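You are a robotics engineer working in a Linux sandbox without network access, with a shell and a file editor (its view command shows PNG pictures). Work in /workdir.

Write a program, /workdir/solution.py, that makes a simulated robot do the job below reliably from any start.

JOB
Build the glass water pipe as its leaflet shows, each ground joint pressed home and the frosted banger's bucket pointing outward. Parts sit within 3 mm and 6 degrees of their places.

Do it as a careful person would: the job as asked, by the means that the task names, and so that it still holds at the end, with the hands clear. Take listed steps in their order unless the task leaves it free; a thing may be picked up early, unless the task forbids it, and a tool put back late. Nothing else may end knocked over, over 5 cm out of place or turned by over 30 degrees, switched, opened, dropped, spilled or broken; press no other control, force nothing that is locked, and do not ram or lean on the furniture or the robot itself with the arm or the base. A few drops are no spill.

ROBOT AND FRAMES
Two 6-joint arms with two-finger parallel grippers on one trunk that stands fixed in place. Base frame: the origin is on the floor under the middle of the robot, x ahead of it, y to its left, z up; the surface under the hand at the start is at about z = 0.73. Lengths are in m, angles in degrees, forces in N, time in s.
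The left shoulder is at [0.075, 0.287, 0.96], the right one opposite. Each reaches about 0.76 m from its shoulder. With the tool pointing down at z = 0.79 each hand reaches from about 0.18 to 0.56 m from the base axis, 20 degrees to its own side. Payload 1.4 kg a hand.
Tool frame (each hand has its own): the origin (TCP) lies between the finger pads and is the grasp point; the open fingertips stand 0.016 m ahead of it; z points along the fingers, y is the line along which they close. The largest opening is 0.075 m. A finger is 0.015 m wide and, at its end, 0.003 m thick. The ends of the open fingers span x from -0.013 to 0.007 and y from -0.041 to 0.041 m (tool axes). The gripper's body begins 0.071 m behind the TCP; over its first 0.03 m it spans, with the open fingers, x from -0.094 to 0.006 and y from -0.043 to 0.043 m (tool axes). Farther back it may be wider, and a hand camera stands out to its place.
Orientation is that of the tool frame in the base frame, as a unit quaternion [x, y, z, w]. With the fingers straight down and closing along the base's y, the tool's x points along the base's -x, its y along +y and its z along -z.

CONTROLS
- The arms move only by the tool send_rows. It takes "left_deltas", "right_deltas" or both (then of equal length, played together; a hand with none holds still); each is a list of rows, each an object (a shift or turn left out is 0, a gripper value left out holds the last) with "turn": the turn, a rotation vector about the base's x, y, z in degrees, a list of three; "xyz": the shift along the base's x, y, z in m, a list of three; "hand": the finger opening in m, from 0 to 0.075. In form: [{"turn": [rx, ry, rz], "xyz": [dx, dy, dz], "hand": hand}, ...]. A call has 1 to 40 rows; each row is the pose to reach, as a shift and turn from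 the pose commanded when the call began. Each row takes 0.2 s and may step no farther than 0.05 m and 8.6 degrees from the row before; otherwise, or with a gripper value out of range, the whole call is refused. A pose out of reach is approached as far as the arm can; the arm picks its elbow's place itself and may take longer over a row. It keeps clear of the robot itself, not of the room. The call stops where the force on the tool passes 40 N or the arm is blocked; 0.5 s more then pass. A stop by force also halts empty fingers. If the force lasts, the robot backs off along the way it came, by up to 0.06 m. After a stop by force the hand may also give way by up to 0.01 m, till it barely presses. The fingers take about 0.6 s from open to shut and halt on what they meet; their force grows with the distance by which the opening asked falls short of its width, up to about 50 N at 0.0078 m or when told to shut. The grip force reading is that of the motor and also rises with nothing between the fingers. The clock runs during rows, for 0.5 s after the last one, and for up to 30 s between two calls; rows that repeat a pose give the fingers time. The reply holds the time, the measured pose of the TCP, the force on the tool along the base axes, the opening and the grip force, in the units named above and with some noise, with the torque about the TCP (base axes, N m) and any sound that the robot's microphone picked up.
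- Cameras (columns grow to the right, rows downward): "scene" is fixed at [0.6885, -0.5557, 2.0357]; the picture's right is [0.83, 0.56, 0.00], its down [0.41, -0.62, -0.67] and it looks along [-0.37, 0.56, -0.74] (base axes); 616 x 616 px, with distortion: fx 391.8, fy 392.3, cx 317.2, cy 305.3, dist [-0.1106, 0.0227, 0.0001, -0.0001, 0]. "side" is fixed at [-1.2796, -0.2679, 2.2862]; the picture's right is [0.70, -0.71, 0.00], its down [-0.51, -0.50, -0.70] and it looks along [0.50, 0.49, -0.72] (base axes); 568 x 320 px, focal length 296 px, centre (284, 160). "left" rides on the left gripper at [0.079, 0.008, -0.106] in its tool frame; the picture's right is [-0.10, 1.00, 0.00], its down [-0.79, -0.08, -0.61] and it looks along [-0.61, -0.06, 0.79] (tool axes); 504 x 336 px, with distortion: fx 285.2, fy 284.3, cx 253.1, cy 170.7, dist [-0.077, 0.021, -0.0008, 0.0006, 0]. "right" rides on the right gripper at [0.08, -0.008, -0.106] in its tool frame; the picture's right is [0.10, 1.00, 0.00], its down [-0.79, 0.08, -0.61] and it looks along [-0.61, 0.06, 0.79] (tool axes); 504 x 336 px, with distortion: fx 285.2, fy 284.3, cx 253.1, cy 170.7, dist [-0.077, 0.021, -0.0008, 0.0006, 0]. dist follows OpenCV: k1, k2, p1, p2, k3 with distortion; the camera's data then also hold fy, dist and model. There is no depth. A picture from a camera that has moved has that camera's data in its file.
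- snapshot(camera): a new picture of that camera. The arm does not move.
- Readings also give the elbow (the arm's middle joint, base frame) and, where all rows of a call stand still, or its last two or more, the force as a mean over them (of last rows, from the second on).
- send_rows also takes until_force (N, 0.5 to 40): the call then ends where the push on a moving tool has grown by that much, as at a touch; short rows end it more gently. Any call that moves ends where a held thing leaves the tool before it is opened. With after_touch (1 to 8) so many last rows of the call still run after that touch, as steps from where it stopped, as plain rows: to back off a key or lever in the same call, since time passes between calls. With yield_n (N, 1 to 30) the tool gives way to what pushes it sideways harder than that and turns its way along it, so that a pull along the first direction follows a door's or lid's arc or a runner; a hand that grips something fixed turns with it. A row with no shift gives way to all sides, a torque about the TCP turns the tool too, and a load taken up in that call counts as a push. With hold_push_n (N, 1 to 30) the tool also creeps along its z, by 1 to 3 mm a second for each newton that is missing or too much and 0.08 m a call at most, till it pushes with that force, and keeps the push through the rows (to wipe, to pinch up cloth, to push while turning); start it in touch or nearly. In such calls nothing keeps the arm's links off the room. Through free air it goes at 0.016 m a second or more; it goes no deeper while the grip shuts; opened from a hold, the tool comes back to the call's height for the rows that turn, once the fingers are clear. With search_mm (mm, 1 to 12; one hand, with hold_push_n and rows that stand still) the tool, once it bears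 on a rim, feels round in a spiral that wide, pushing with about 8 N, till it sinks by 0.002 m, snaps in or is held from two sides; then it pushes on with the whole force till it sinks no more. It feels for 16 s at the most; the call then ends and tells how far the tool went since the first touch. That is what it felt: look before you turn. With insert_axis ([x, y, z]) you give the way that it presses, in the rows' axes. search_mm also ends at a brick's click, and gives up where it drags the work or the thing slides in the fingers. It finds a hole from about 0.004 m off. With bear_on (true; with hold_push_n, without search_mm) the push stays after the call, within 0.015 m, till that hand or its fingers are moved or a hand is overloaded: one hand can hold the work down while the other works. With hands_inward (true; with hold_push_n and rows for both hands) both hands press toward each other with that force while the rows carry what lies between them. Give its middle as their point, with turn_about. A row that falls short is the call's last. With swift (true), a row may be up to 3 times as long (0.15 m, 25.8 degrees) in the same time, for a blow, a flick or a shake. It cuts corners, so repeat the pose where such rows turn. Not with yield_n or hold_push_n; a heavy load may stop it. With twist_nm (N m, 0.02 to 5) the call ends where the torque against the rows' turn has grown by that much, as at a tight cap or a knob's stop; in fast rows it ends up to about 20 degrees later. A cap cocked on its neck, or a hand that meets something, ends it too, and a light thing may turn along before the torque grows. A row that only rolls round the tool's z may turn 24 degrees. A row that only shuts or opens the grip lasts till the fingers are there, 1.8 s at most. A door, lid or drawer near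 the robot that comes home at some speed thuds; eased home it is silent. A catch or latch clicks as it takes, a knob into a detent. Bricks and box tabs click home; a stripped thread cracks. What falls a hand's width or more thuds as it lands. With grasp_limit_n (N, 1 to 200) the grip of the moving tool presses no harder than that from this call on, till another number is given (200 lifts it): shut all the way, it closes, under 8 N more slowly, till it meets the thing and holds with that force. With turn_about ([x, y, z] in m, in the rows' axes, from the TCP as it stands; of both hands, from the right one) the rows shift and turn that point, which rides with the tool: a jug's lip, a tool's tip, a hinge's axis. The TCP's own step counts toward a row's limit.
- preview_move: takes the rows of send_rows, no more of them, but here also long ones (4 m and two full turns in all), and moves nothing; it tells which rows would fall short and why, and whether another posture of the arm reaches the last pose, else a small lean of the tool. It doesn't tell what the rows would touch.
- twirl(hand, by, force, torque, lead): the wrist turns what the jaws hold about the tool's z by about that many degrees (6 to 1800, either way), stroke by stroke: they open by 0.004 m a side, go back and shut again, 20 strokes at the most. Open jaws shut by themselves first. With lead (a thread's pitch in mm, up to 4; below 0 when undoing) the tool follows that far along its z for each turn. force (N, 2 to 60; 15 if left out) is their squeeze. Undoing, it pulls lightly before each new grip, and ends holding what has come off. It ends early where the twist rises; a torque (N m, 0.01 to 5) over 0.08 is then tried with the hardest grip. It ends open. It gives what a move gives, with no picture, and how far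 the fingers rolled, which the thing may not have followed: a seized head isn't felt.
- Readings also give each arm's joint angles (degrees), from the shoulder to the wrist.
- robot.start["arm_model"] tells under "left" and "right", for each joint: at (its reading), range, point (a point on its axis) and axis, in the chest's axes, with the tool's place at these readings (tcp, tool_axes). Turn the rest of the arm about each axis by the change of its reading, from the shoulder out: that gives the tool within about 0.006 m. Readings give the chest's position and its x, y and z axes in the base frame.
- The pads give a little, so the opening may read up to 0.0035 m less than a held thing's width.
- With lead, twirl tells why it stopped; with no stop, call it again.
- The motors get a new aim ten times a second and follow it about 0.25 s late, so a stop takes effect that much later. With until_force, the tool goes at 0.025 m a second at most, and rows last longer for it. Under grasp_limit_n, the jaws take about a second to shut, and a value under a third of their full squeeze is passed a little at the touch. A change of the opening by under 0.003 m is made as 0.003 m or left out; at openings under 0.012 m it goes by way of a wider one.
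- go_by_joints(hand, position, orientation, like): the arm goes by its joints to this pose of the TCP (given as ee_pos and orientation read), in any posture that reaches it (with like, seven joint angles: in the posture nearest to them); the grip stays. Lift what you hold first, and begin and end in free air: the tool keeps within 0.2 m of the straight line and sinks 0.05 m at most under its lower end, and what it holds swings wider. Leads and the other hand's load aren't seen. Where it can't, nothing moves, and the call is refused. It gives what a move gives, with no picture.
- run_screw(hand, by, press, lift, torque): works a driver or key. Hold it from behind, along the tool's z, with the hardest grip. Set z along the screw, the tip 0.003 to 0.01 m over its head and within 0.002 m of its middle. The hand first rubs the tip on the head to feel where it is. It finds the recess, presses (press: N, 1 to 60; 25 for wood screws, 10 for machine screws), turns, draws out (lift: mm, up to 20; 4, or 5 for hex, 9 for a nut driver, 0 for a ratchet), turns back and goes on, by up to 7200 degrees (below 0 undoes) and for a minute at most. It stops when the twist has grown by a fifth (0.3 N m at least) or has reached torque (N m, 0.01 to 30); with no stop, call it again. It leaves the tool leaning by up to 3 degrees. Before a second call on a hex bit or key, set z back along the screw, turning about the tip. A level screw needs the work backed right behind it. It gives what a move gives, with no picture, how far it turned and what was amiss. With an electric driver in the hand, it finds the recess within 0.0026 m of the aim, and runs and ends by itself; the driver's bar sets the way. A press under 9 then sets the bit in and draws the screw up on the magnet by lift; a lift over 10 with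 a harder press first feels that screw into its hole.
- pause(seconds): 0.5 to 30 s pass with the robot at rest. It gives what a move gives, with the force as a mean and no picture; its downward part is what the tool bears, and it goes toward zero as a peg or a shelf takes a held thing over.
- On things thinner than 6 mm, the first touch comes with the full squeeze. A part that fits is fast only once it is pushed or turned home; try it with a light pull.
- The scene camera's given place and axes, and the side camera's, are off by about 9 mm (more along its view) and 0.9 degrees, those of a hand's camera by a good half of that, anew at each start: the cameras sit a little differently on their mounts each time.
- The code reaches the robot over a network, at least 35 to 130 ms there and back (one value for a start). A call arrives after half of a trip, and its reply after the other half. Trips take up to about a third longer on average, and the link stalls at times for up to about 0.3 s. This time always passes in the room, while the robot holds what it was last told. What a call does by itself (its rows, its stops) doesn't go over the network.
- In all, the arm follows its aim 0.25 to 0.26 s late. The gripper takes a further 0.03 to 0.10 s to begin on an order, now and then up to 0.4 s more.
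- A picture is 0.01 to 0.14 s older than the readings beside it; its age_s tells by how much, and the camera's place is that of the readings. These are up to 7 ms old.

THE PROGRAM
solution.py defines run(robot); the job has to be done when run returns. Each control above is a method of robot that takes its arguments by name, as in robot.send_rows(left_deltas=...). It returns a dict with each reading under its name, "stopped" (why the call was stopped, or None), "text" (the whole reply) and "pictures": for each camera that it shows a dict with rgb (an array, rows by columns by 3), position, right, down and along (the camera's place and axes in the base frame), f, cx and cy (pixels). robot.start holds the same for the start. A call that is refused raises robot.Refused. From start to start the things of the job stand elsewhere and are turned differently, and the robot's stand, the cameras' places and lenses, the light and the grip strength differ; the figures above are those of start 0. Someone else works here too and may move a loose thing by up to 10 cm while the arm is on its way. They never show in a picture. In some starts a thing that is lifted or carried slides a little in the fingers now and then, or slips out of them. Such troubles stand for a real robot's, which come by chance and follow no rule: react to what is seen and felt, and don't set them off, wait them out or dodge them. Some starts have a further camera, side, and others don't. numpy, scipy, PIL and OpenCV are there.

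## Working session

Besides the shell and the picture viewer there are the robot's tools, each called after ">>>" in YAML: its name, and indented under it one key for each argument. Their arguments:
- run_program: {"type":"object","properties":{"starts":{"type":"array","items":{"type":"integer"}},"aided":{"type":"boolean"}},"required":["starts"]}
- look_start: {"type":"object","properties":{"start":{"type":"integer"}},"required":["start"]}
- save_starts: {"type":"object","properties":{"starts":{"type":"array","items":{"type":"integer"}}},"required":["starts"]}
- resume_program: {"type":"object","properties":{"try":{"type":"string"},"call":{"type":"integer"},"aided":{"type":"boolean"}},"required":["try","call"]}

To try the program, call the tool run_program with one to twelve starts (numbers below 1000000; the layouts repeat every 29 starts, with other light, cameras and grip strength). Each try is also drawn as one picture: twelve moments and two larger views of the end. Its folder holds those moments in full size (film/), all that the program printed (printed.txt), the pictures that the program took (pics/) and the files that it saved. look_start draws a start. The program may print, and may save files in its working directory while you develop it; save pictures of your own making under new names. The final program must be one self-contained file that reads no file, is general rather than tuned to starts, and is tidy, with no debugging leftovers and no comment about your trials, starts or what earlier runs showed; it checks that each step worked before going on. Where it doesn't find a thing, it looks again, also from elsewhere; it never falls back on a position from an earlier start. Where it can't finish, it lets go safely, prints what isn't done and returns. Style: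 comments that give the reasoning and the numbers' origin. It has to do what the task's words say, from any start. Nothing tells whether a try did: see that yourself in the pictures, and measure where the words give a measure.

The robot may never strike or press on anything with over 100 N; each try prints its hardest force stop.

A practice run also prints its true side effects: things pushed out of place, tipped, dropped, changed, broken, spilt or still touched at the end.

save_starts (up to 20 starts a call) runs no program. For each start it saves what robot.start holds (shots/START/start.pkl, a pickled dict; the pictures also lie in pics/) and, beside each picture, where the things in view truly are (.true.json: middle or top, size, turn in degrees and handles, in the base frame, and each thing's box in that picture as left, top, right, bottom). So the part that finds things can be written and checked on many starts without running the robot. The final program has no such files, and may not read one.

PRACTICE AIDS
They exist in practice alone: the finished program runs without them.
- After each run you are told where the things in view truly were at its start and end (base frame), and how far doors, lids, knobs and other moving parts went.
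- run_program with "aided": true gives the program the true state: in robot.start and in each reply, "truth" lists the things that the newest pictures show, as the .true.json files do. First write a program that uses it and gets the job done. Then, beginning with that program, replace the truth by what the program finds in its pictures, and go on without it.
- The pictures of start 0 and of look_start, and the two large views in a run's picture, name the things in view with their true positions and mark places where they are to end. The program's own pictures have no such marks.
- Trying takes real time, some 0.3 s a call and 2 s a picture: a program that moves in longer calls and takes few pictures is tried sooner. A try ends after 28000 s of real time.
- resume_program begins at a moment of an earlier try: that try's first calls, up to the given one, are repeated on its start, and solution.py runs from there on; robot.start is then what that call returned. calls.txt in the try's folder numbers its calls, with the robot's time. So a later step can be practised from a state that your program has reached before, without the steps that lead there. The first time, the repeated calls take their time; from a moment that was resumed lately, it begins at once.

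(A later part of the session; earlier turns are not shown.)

View /tmp/a.png

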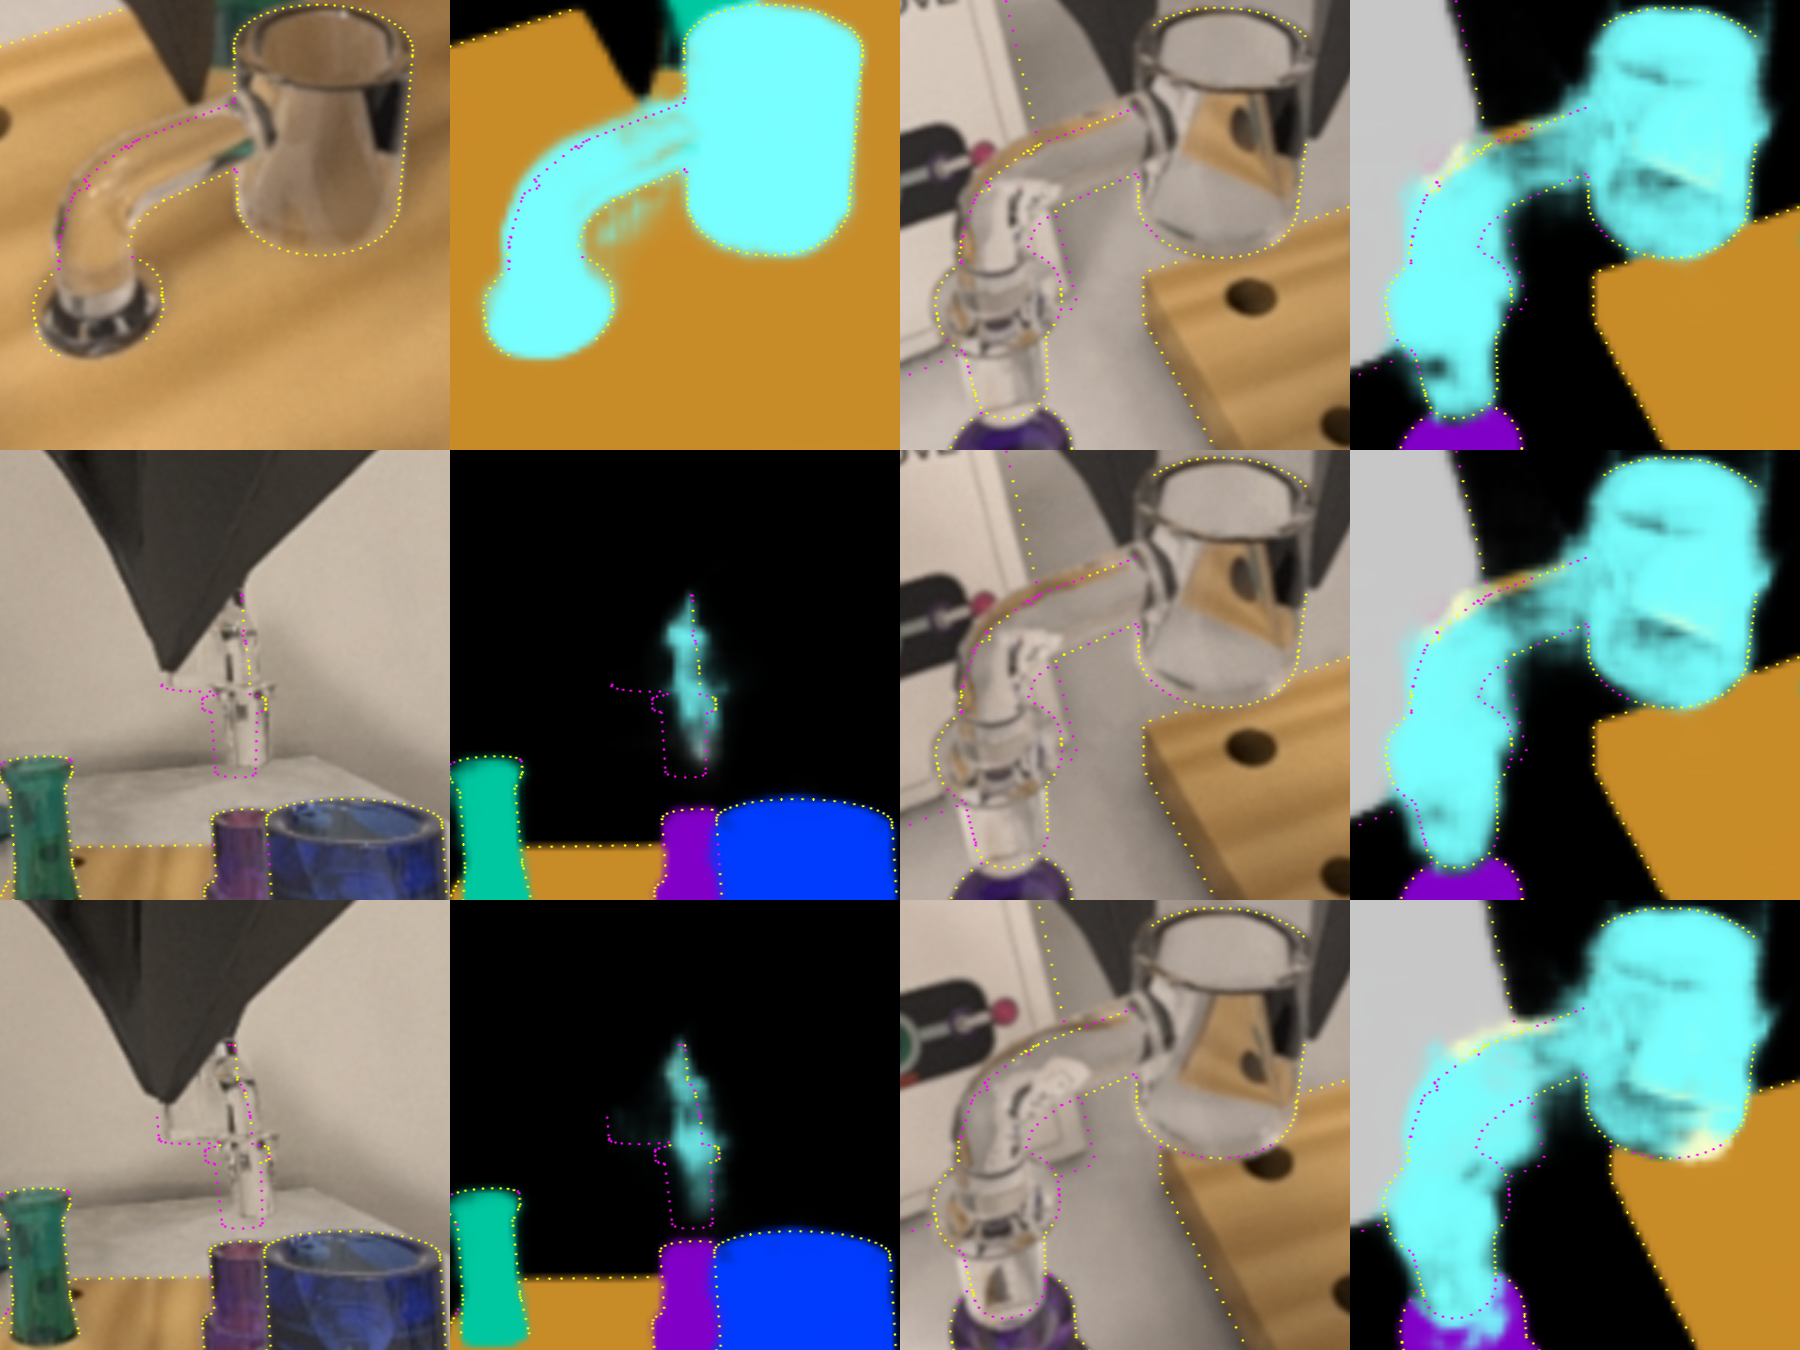

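```bash
cd /workdir && cat > t_shape.py <<'E'
"""t_shape.py part seed : close side views of a part at rest, with the model's outline"""
from devload import *
name=sys.argv[1];w=World();p=w.bodies[name];C=[];rng=np.random.default_rng(int(sys.argv[2]))
for f in sorted(glob.glob('data/018_*.pkl')):
    for e in load(f):
        restore(w,e['state'])
        if not p.known or isinstance(p.parent,Arm) or p.parent is None or name in e['unsure']: continue
        cam=w.arms[1 if 'left' in e['pics'] else -1].camera;s=carry(inverse(p.pose),cam[:3,3])-p.middle;l=carry(inverse(cam),p.centre)
        if l[2]>0 and length(s)<.2 and abs(l[0]/l[2])<.7 and -.45<l[1]/l[2]<.05: C.append((abs(unit(s)[0])-length(s)*3+rng.normal()*.12,e))
C.sort(key=lambda c:-c[0]);ims=[]
for _,e in C[:6]:
    restore(w,e['state']);v=view_of(w,e);c=v.project(v.arm.camera,p.centre);r=int(285*.042/length(p.centre-v.arm.camera[:3,3]))
    ims.append(cv2.resize(overlay(w,v,[p],S=5,crop=(c,r),spacing=2),(600,600),interpolation=cv2.INTER_AREA))
mont(ims,3)
E
python3 t_shape.py "frosted banger" 0
```

```text
(no output)
```

View /tmp/a.png

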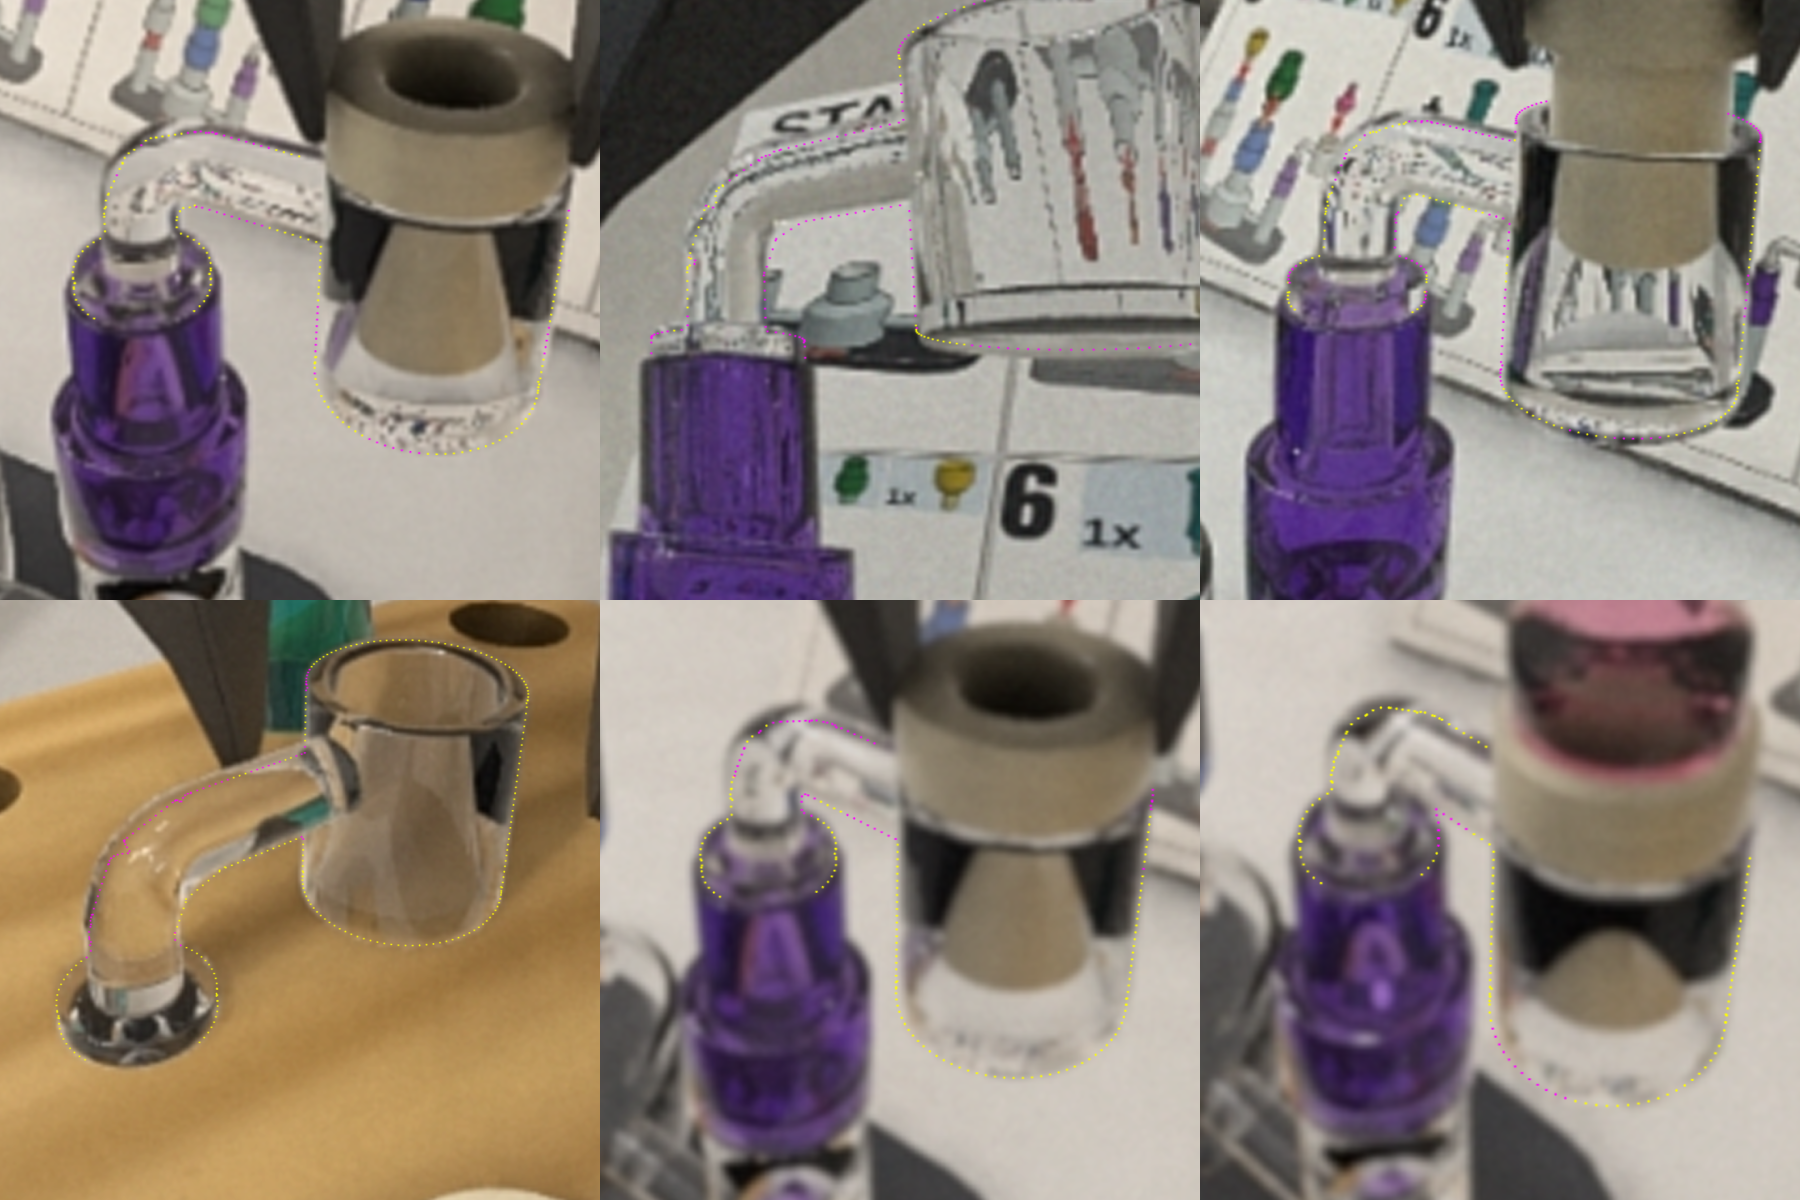

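```bash
cd /workdir && python3 - <<'E'
def sub(f,a,b):
    s=open(f).read();assert s.count(a)==1,(f,a,s.count(a));open(f,'w').write(s.replace(a,b))
sub('src/40_kit.py','''[Lathe(CLEAR, [(0, 6.2), (21, 7.1), (21, 9.8), (24, 9.8), (24, 5), (34, 5)]),
                       rod(CLEAR, (0, 0, 34), (0, -3, 41), 5), rod(CLEAR, (0, -3, 41), (0, -10, 44), 5),
                       rod(CLEAR, (0, -10, 44), (0, -30, 44), 5),''','''[Lathe(CLEAR, [(0, 6.2), (21, 7.1), (21, 9.6), (24, 9.6), (24, 5.3), (37, 5.3)]),
                       rod(CLEAR, (0, 0, 35.5), (0, -2.8, 42.6), 5.3), rod(CLEAR, (0, -2.2, 42), (0, -9.3, 44.8), 5.3),
                       rod(CLEAR, (0, -8, 44.8), (0, -30, 44.8), 5.3),''')
E
python3 t_shape.py "frosted banger" 0; cat > t_tmp.py <<'E'
from devload import *
w=World();P=Planner(w);p=w.bodies['frosted banger'];g=P.grips[p.name]
def f(T): return '%d/%d'%(heading(-T[:3,0]+T[:3,2])/DEG,angle_between(T[:3,2],-UP)/DEG*np.sign(-T[2,0]))
axis=g.poses[:,:3,3]+0*g.poses[:,:3,2];kind=np.where(g.widths>.025,2,np.where(abs(g.poses[:,0,1])>.9,0,1))
for run in sorted(glob.glob('runs/01[89]_*')):
    R=load(os.path.basename(run));e=next(e for e in R['rec'] if e['tag']==p.name and e['call']=='send_rows' and max(r.get('hand',1) for k in('left_deltas','right_deltas') for r in e['args'].get(k,[{}]) )<1 or e['tag']==p.name and e['call']=='send_rows' and any(r.get('hand',1)<.06 for k in('left_deltas','right_deltas') for r in e['args'].get(k,[])))
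    restore(w,e['before']);out='%s L%d'%(run[-4:],int(run[-4:])%29)
    for arm,(worth,goals) in P.seat_worths(p).items():
        fit=np.flatnonzero(worth>-9)
        if not len(fit): continue
        m,_=P.rate_pick(arm,p,g.poses[fit],g.widths[fit]);tot=m+worth[fit]
        for k,nm in enumerate(('neck','stem','bucket')):
            t=np.where(kind[fit]==k,tot,-9);j=t.argmax()
            if t[j]>1: out+=' | %s %s %.1f (%.1f) %s>%s'%(arm.name[0],nm,t[j],m[j],f(p.pose@g.poses[fit[j]]),f(goals[fit[j]]@g.poses[fit[j]]))
    print(out,flush=True)
E
python3 t_tmp.py
```

```text
1044 L0 | l bucket 3.6 (1.9) -74/54>-58/55 | r neck 4.6 (1.8) 76/15>91/15 | r bucket 4.1 (1.8) -59/24>-43/25
1045 L1 | l bucket 3.5 (2.0) -59/54>-60/55 | r neck 3.7 (1.6) 82/20>81/21 | r bucket 3.6 (1.2) 60/24>59/25
1046 L2 | r neck 3.8 (1.6) 72/15>77/15 | r bucket 4.0 (1.9) -51/24>-45/25
1049 L5 | l neck 3.5 (1.6) -62/39>-84/28 | l bucket 4.0 (1.8) -38/44>-60/35 | r neck 3.8 (1.5) 114/12>89/25 | r bucket 4.2 (1.8) 81/12>59/25
1050 L6 | l neck 3.0 (0.9) -84/20>-81/21 | l bucket 4.2 (2.0) -62/34>-60/35 | r neck 4.6 (1.8) 88/14>89/15 | r bucket 4.2 (1.8) 118/5>119/5
1051 L7 | l bucket 3.4 (2.0) -49/64>-60/65 | r neck 4.5 (1.8) 100/15>89/15 | r bucket 4.2 (1.9) -35/24>-45/25
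1055 L11 | l bucket 4.1 (1.9) -58/44>-59/45 | r neck 4.6 (1.8) 92/14>90/15 | r bucket 4.2 (1.8) 122/5>120/5
1058 L14 | l bucket 4.0 (1.8) -67/46>-59/35 | r neck 4.3 (1.9) 83/11>90/25 | r bucket 4.3 (1.8) 65/3>75/15
1059 L15 | l bucket 3.5 (1.9) -69/54>-60/55 | r neck 4.0 (1.6) 80/25>89/25 | r bucket 3.6 (1.9) 35/44>44/45
1067 L23 | l bucket 3.5 (2.0) -60/54>-59/55 | r neck 4.5 (1.8) 89/14>90/15 | r bucket 4.2 (1.9) -45/24>-44/25
1068 L24 | l bucket 3.6 (2.0) -53/54>-60/55 | r neck 4.5 (1.8) 96/15>89/15 | r bucket 4.2 (1.9) -38/24>-45/25
1072 L28 | l bucket 3.8 (1.9) -63/44>-59/45 | r neck 3.8 (1.7) 86/25>90/25 | r bucket 3.7 (1.3) 56/24>60/25
1105 L3 | l bucket 4.0 (1.9) -67/44>-60/45 | r neck 4.6 (1.9) 82/14>89/15 | r bucket 4.1 (1.8) -52/24>-45/25
1106 L4 | l bucket 3.3 (1.7) -58/54>-44/55 | r neck 4.2 (1.7) 77/25>90/25 | r bucket 4.1 (1.8) -58/24>-44/25
1110 L8 | l bucket 4.0 (1.9) -66/44>-60/45 | r neck 4.2 (1.7) 83/25>89/25 | r bucket 3.8 (1.8) -51/34>-45/35
1111 L9 | l bucket 4.0 (1.9) -61/44>-60/45 | r neck 4.6 (1.8) 89/15>89/15 | r bucket 4.2 (1.8) 119/5>119/5
1112 L10 | l bucket 3.5 (2.0) -58/54>-60/55 | r neck 4.4 (1.8) 91/15>89/15 | r bucket 4.2 (1.9) -43/24>-45/25
1114 L12 | l bucket 2.9 (1.4) -61/64>-60/65 | r neck 4.5 (1.8) 88/15>89/15 | r bucket 4.2 (1.9) -46/24>-45/25
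1115 L13 | l neck 3.4 (1.6) -75/28>-84/28 | l bucket 4.0 (2.0) -50/45>-59/45 | r neck 3.4 (1.6) 90/20>81/21 | r bucket 3.7 (1.6) 69/34>60/35
1121 L19 | l bucket 4.2 (2.0) -59/34>-59/35 | r neck 4.6 (1.9) 91/15>90/15 | r bucket 4.2 (1.8) 121/5>120/5
1123 L21 | l bucket 4.0 (1.9) -61/44>-59/45 | r neck 4.2 (1.7) 88/24>90/25 | r bucket 3.8 (1.8) -46/34>-44/35
1124 L22 | l neck 4.1 (1.8) -74/44>-89/45 | l bucket 3.6 (2.0) -44/54>-59/55 | r neck 4.2 (1.7) 105/25>90/25 | r bucket 4.2 (1.9) -29/24>-44/25
1127 L25 | l bucket 4.0 (1.9) -57/44>-59/45 | r neck 4.6 (1.8) 92/14>90/15 | r bucket 4.1 (1.9) -42/24>-44/25
1128 L26 | l neck 2.8 (0.9) -84/28>-84/28 | l bucket 4.2 (2.0) -45/34>-45/35 | r neck 3.6 (1.6) 81/20>81/21 | r bucket 3.7 (1.3) 60/24>59/25
```

View /tmp/a.png

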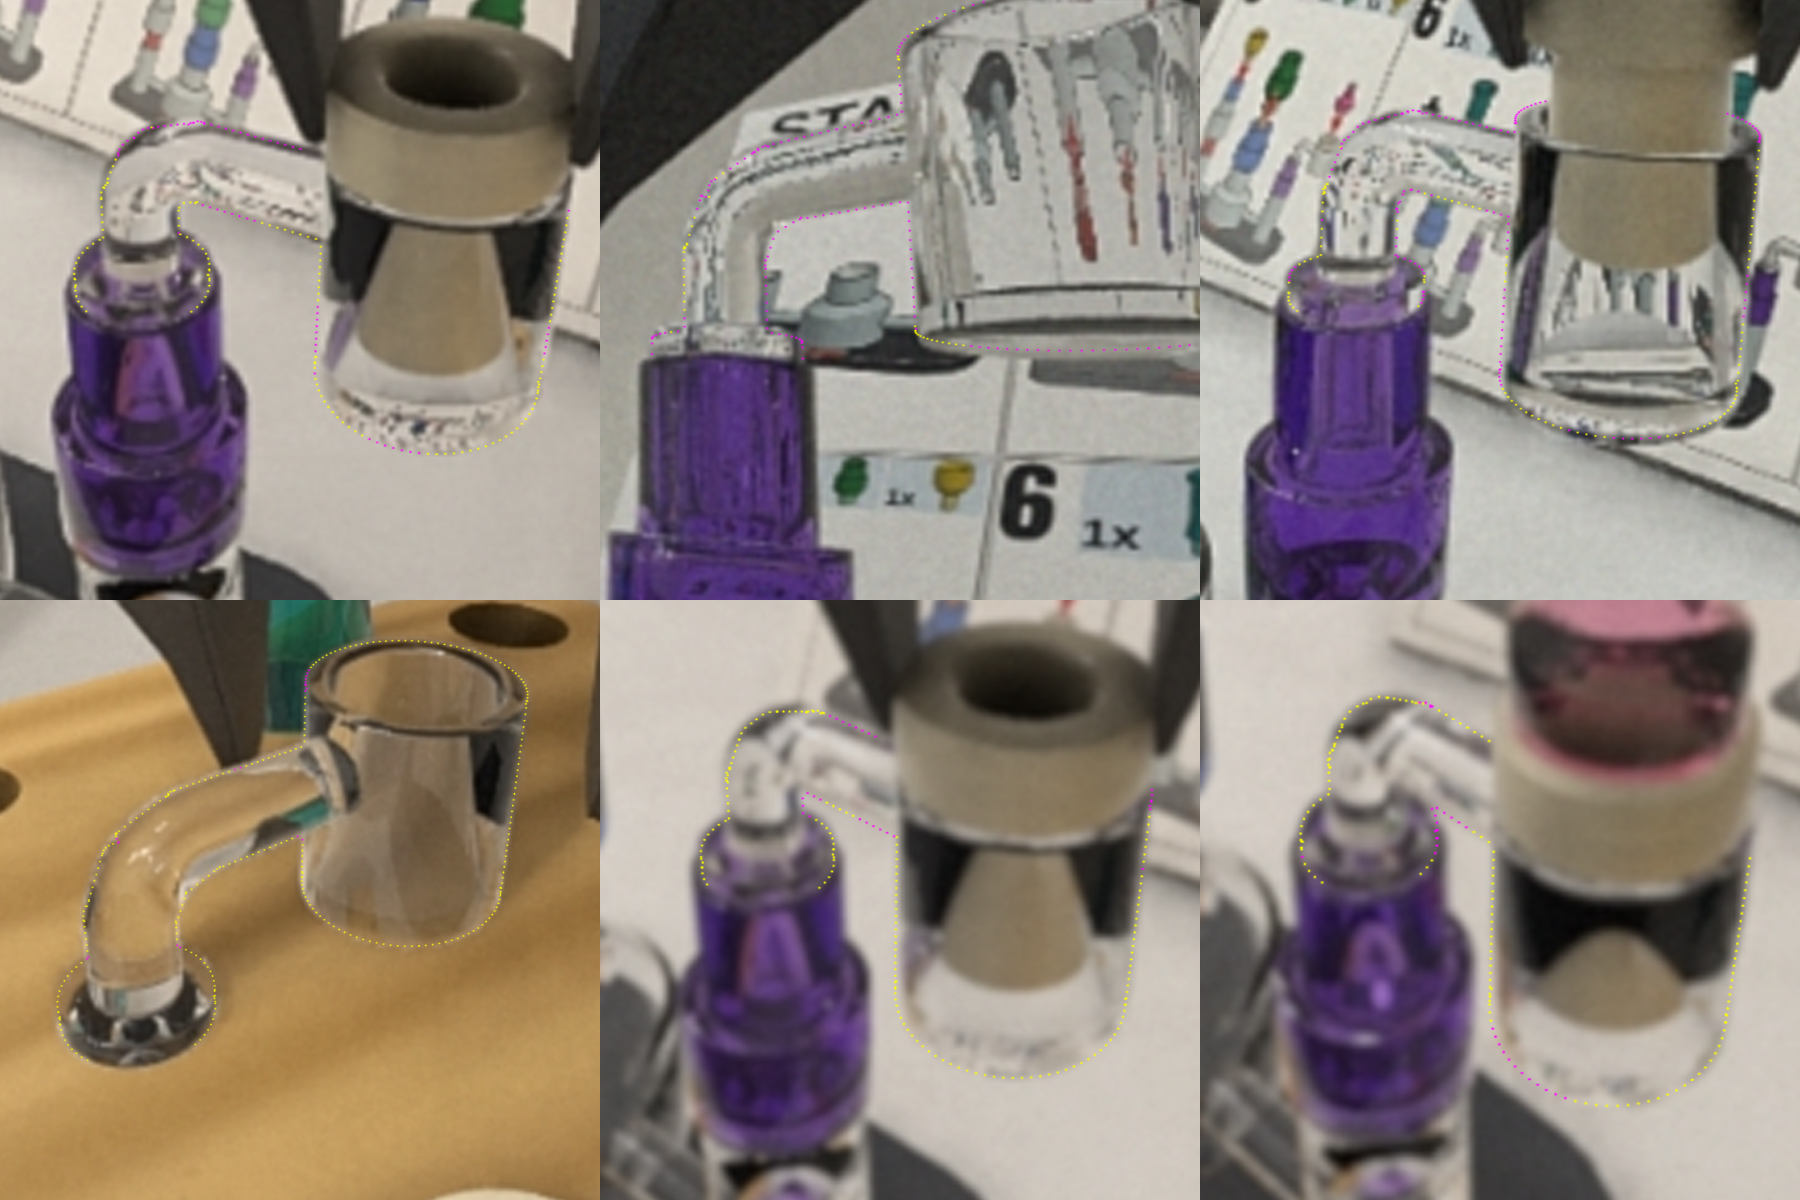

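```bash
cd /workdir && python3 - <<'E'
def sub(f,a,b):
    s=open(f).read();assert s.count(a)==1,(f,a,s.count(a));open(f,'w').write(s.replace(a,b))
f='src/55_plan.py'
sub(f,"z1 - z0 < 3.4 * MM or (rim or in_socket) and not part.round:","z1 - z0 < (3.4 if part.round else 9) * MM or in_socket and not part.round:")
sub(f,"""                # A push beside the joint pries at it, and from about 1 N m on tips the base.
""","""                # Held far beside its foot, a part aims badly. A push there pries, and from about 1 N m on tips the base.
""")
sub(f,"- 15 * depth[good] - 6 * lever]","- 15 * depth[good] - 750 * lever ** 2]")
E
python3 t_tmp.py | cut -c1-150
```

```text
1044 L0 | l bucket 2.4 (1.9) -74/54>-58/55 | r neck 4.5 (1.8) 76/15>91/15 | r bucket 2.9 (1.8) -59/24>-43/25
1045 L1 | l bucket 2.4 (2.0) -59/54>-60/55 | r neck 3.6 (1.6) 82/20>81/21 | r bucket 2.4 (1.2) 60/24>59/25
1046 L2 | r neck 3.7 (1.6) 72/15>77/15 | r bucket 2.8 (1.9) -51/24>-45/25
1049 L5 | l neck 3.4 (1.6) -62/39>-84/28 | l bucket 2.8 (1.8) -38/44>-60/35 | r neck 3.7 (1.5) 114/12>89/25 | r bucket 3.0 (1.8) 81/12>59/25
1050 L6 | l neck 2.9 (0.9) -84/20>-81/21 | l bucket 3.0 (2.0) -62/34>-60/35 | r neck 4.5 (1.8) 88/14>89/15 | r bucket 3.0 (1.8) 118/5>119/5
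1051 L7 | l bucket 2.2 (2.0) -49/64>-60/65 | r neck 4.4 (1.8) 100/15>89/15 | r bucket 3.0 (1.9) -35/24>-45/25
1055 L11 | l bucket 2.9 (1.9) -58/44>-59/45 | r neck 4.5 (1.8) 92/14>90/15 | r bucket 3.0 (1.8) 122/5>120/5
1058 L14 | l bucket 2.8 (1.8) -67/46>-59/35 | r neck 4.2 (1.9) 83/11>90/25 | r bucket 3.1 (1.8) 65/3>75/15
1059 L15 | l bucket 2.3 (1.9) -69/54>-60/55 | r neck 3.9 (1.6) 80/25>89/25 | r bucket 2.4 (1.9) 35/44>44/45
1067 L23 | l bucket 2.3 (2.0) -60/54>-59/55 | r neck 4.4 (1.8) 89/14>90/15 | r bucket 3.0 (1.9) -45/24>-44/25
1068 L24 | l bucket 2.4 (2.0) -53/54>-60/55 | r neck 4.4 (1.8) 96/15>89/15 | r bucket 3.0 (1.9) -38/24>-45/25
1072 L28 | l bucket 2.6 (1.9) -63/44>-59/45 | r neck 3.7 (1.7) 86/25>90/25 | r bucket 2.5 (1.3) 56/24>60/25
1105 L3 | l bucket 2.8 (1.9) -67/44>-60/45 | r neck 4.5 (1.9) 82/14>89/15 | r bucket 2.9 (1.8) -52/24>-45/25
1106 L4 | l bucket 2.1 (1.7) -58/54>-44/55 | r neck 4.1 (1.7) 77/25>90/25 | r bucket 2.9 (1.8) -58/24>-44/25
1110 L8 | l bucket 2.8 (1.9) -66/44>-60/45 | r neck 4.1 (1.7) 83/25>89/25 | r bucket 2.6 (1.8) -51/34>-45/35
1111 L9 | l bucket 2.8 (1.9) -61/44>-60/45 | r neck 4.5 (1.8) 89/15>89/15 | r bucket 3.0 (1.8) 119/5>119/5
1112 L10 | l bucket 2.3 (2.0) -58/54>-60/55 | r neck 4.3 (1.8) 91/15>89/15 | r bucket 3.0 (1.9) -43/24>-45/25
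1114 L12 | l bucket 1.7 (1.4) -61/64>-60/65 | r neck 4.4 (1.8) 88/15>89/15 | r bucket 3.0 (1.9) -46/24>-45/25
1115 L13 | l neck 3.4 (1.6) -75/28>-84/28 | l bucket 2.9 (2.0) -50/45>-59/45 | r neck 3.3 (1.6) 93/28>84/28 | r bucket 2.5 (1.6) 69/34>60/35
1121 L19 | l bucket 3.0 (2.0) -59/34>-59/35 | r neck 4.5 (1.9) 91/15>90/15 | r bucket 3.0 (1.8) 121/5>120/5
1123 L21 | l bucket 2.8 (1.9) -61/44>-59/45 | r neck 4.1 (1.7) 88/24>90/25 | r bucket 2.6 (1.8) -46/34>-44/35
1124 L22 | l neck 4.1 (1.8) -74/44>-89/45 | l bucket 2.4 (2.0) -44/54>-59/55 | r neck 4.1 (1.7) 105/25>90/25 | r bucket 3.0 (1.9) -29/24>-44/25
1127 L25 | l bucket 2.9 (1.9) -57/44>-59/45 | r neck 4.5 (1.8) 92/14>90/15 | r bucket 3.0 (1.9) -42/24>-44/25
1128 L26 | l neck 2.7 (0.9) -84/28>-84/28 | l bucket 3.0 (2.0) -45/34>-45/35 | r neck 3.5 (1.6) 81/20>81/21 | r bucket 2.5 (1.3) 60/24>59/25
```

```bash
cd /workdir && ls && wc -l src/* && ls runs | tail -15 && ps aux --sort=-%cpu | head -5
```

```text
c1.py
calls.py
campose.py
classic.py
data
devassist.py
devload.py
devpush.py
devrec.py
devsetup.py
devtask.py
devtruth.py
e8.py
export.py
fing.pkl
fromrun.py
jumps.py
lab
labels.py
loose1.py
mk.sh
mont.py
net
old
pics
py
runs
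s10.pkl
shapecheck.py
shots
show.py
show_truth.py
showdata.py
showlab.py
solution.py
solve1.py
src
start0
sysid.py
t_banger.py
t_cover.py
t_d.py
t_plan.py
t_shape.py
t_survey.py
t_tmp.py
train.py
unet.py
    13 src/00_head.py
   107 src/10_math.py
    91 src/20_kin.py
   136 src/30_solids.py
    64 src/40_kit.py
   344 src/50_world.py
   114 src/52_view.py
   323 src/55_plan.py
   106 src/60_motion.py
   204 src/65_eyes.py
   439 src/70_task.py
   621 src/90_network.py
  2562 total
018_start1067
018_start1068
018_start1072
019_start1105
019_start1106
019_start1110
019_start1111
019_start1112
019_start1114
019_start1115
019_start1121
019_start1123
019_start1124
019_start1127
019_start1128
USER       PID %CPU %MEM    VSZ   RSS TTY      STAT START   TIME COMMAND
root      3216  0.6  0.0      0     0 ?        I    Dec25   2:36 [kdamond.0]
root         1  0.4  0.3  66096 14112 ?        S<Ll Dec25   2:26 /process_api --firecracker-init --addr 0.0.0.0:2024 --max-ws-buffer-size 32768 --block-local-connections --log-vsock-port 5002 --control-vsock-port 5001 --listen-vsock-port 2024 --tcp-readiness-only --auth-required
root      8890  0.0  0.0      0     0 ?        I    02:52   0:00 [kworker/1:1-mm_percpu_wq]
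```

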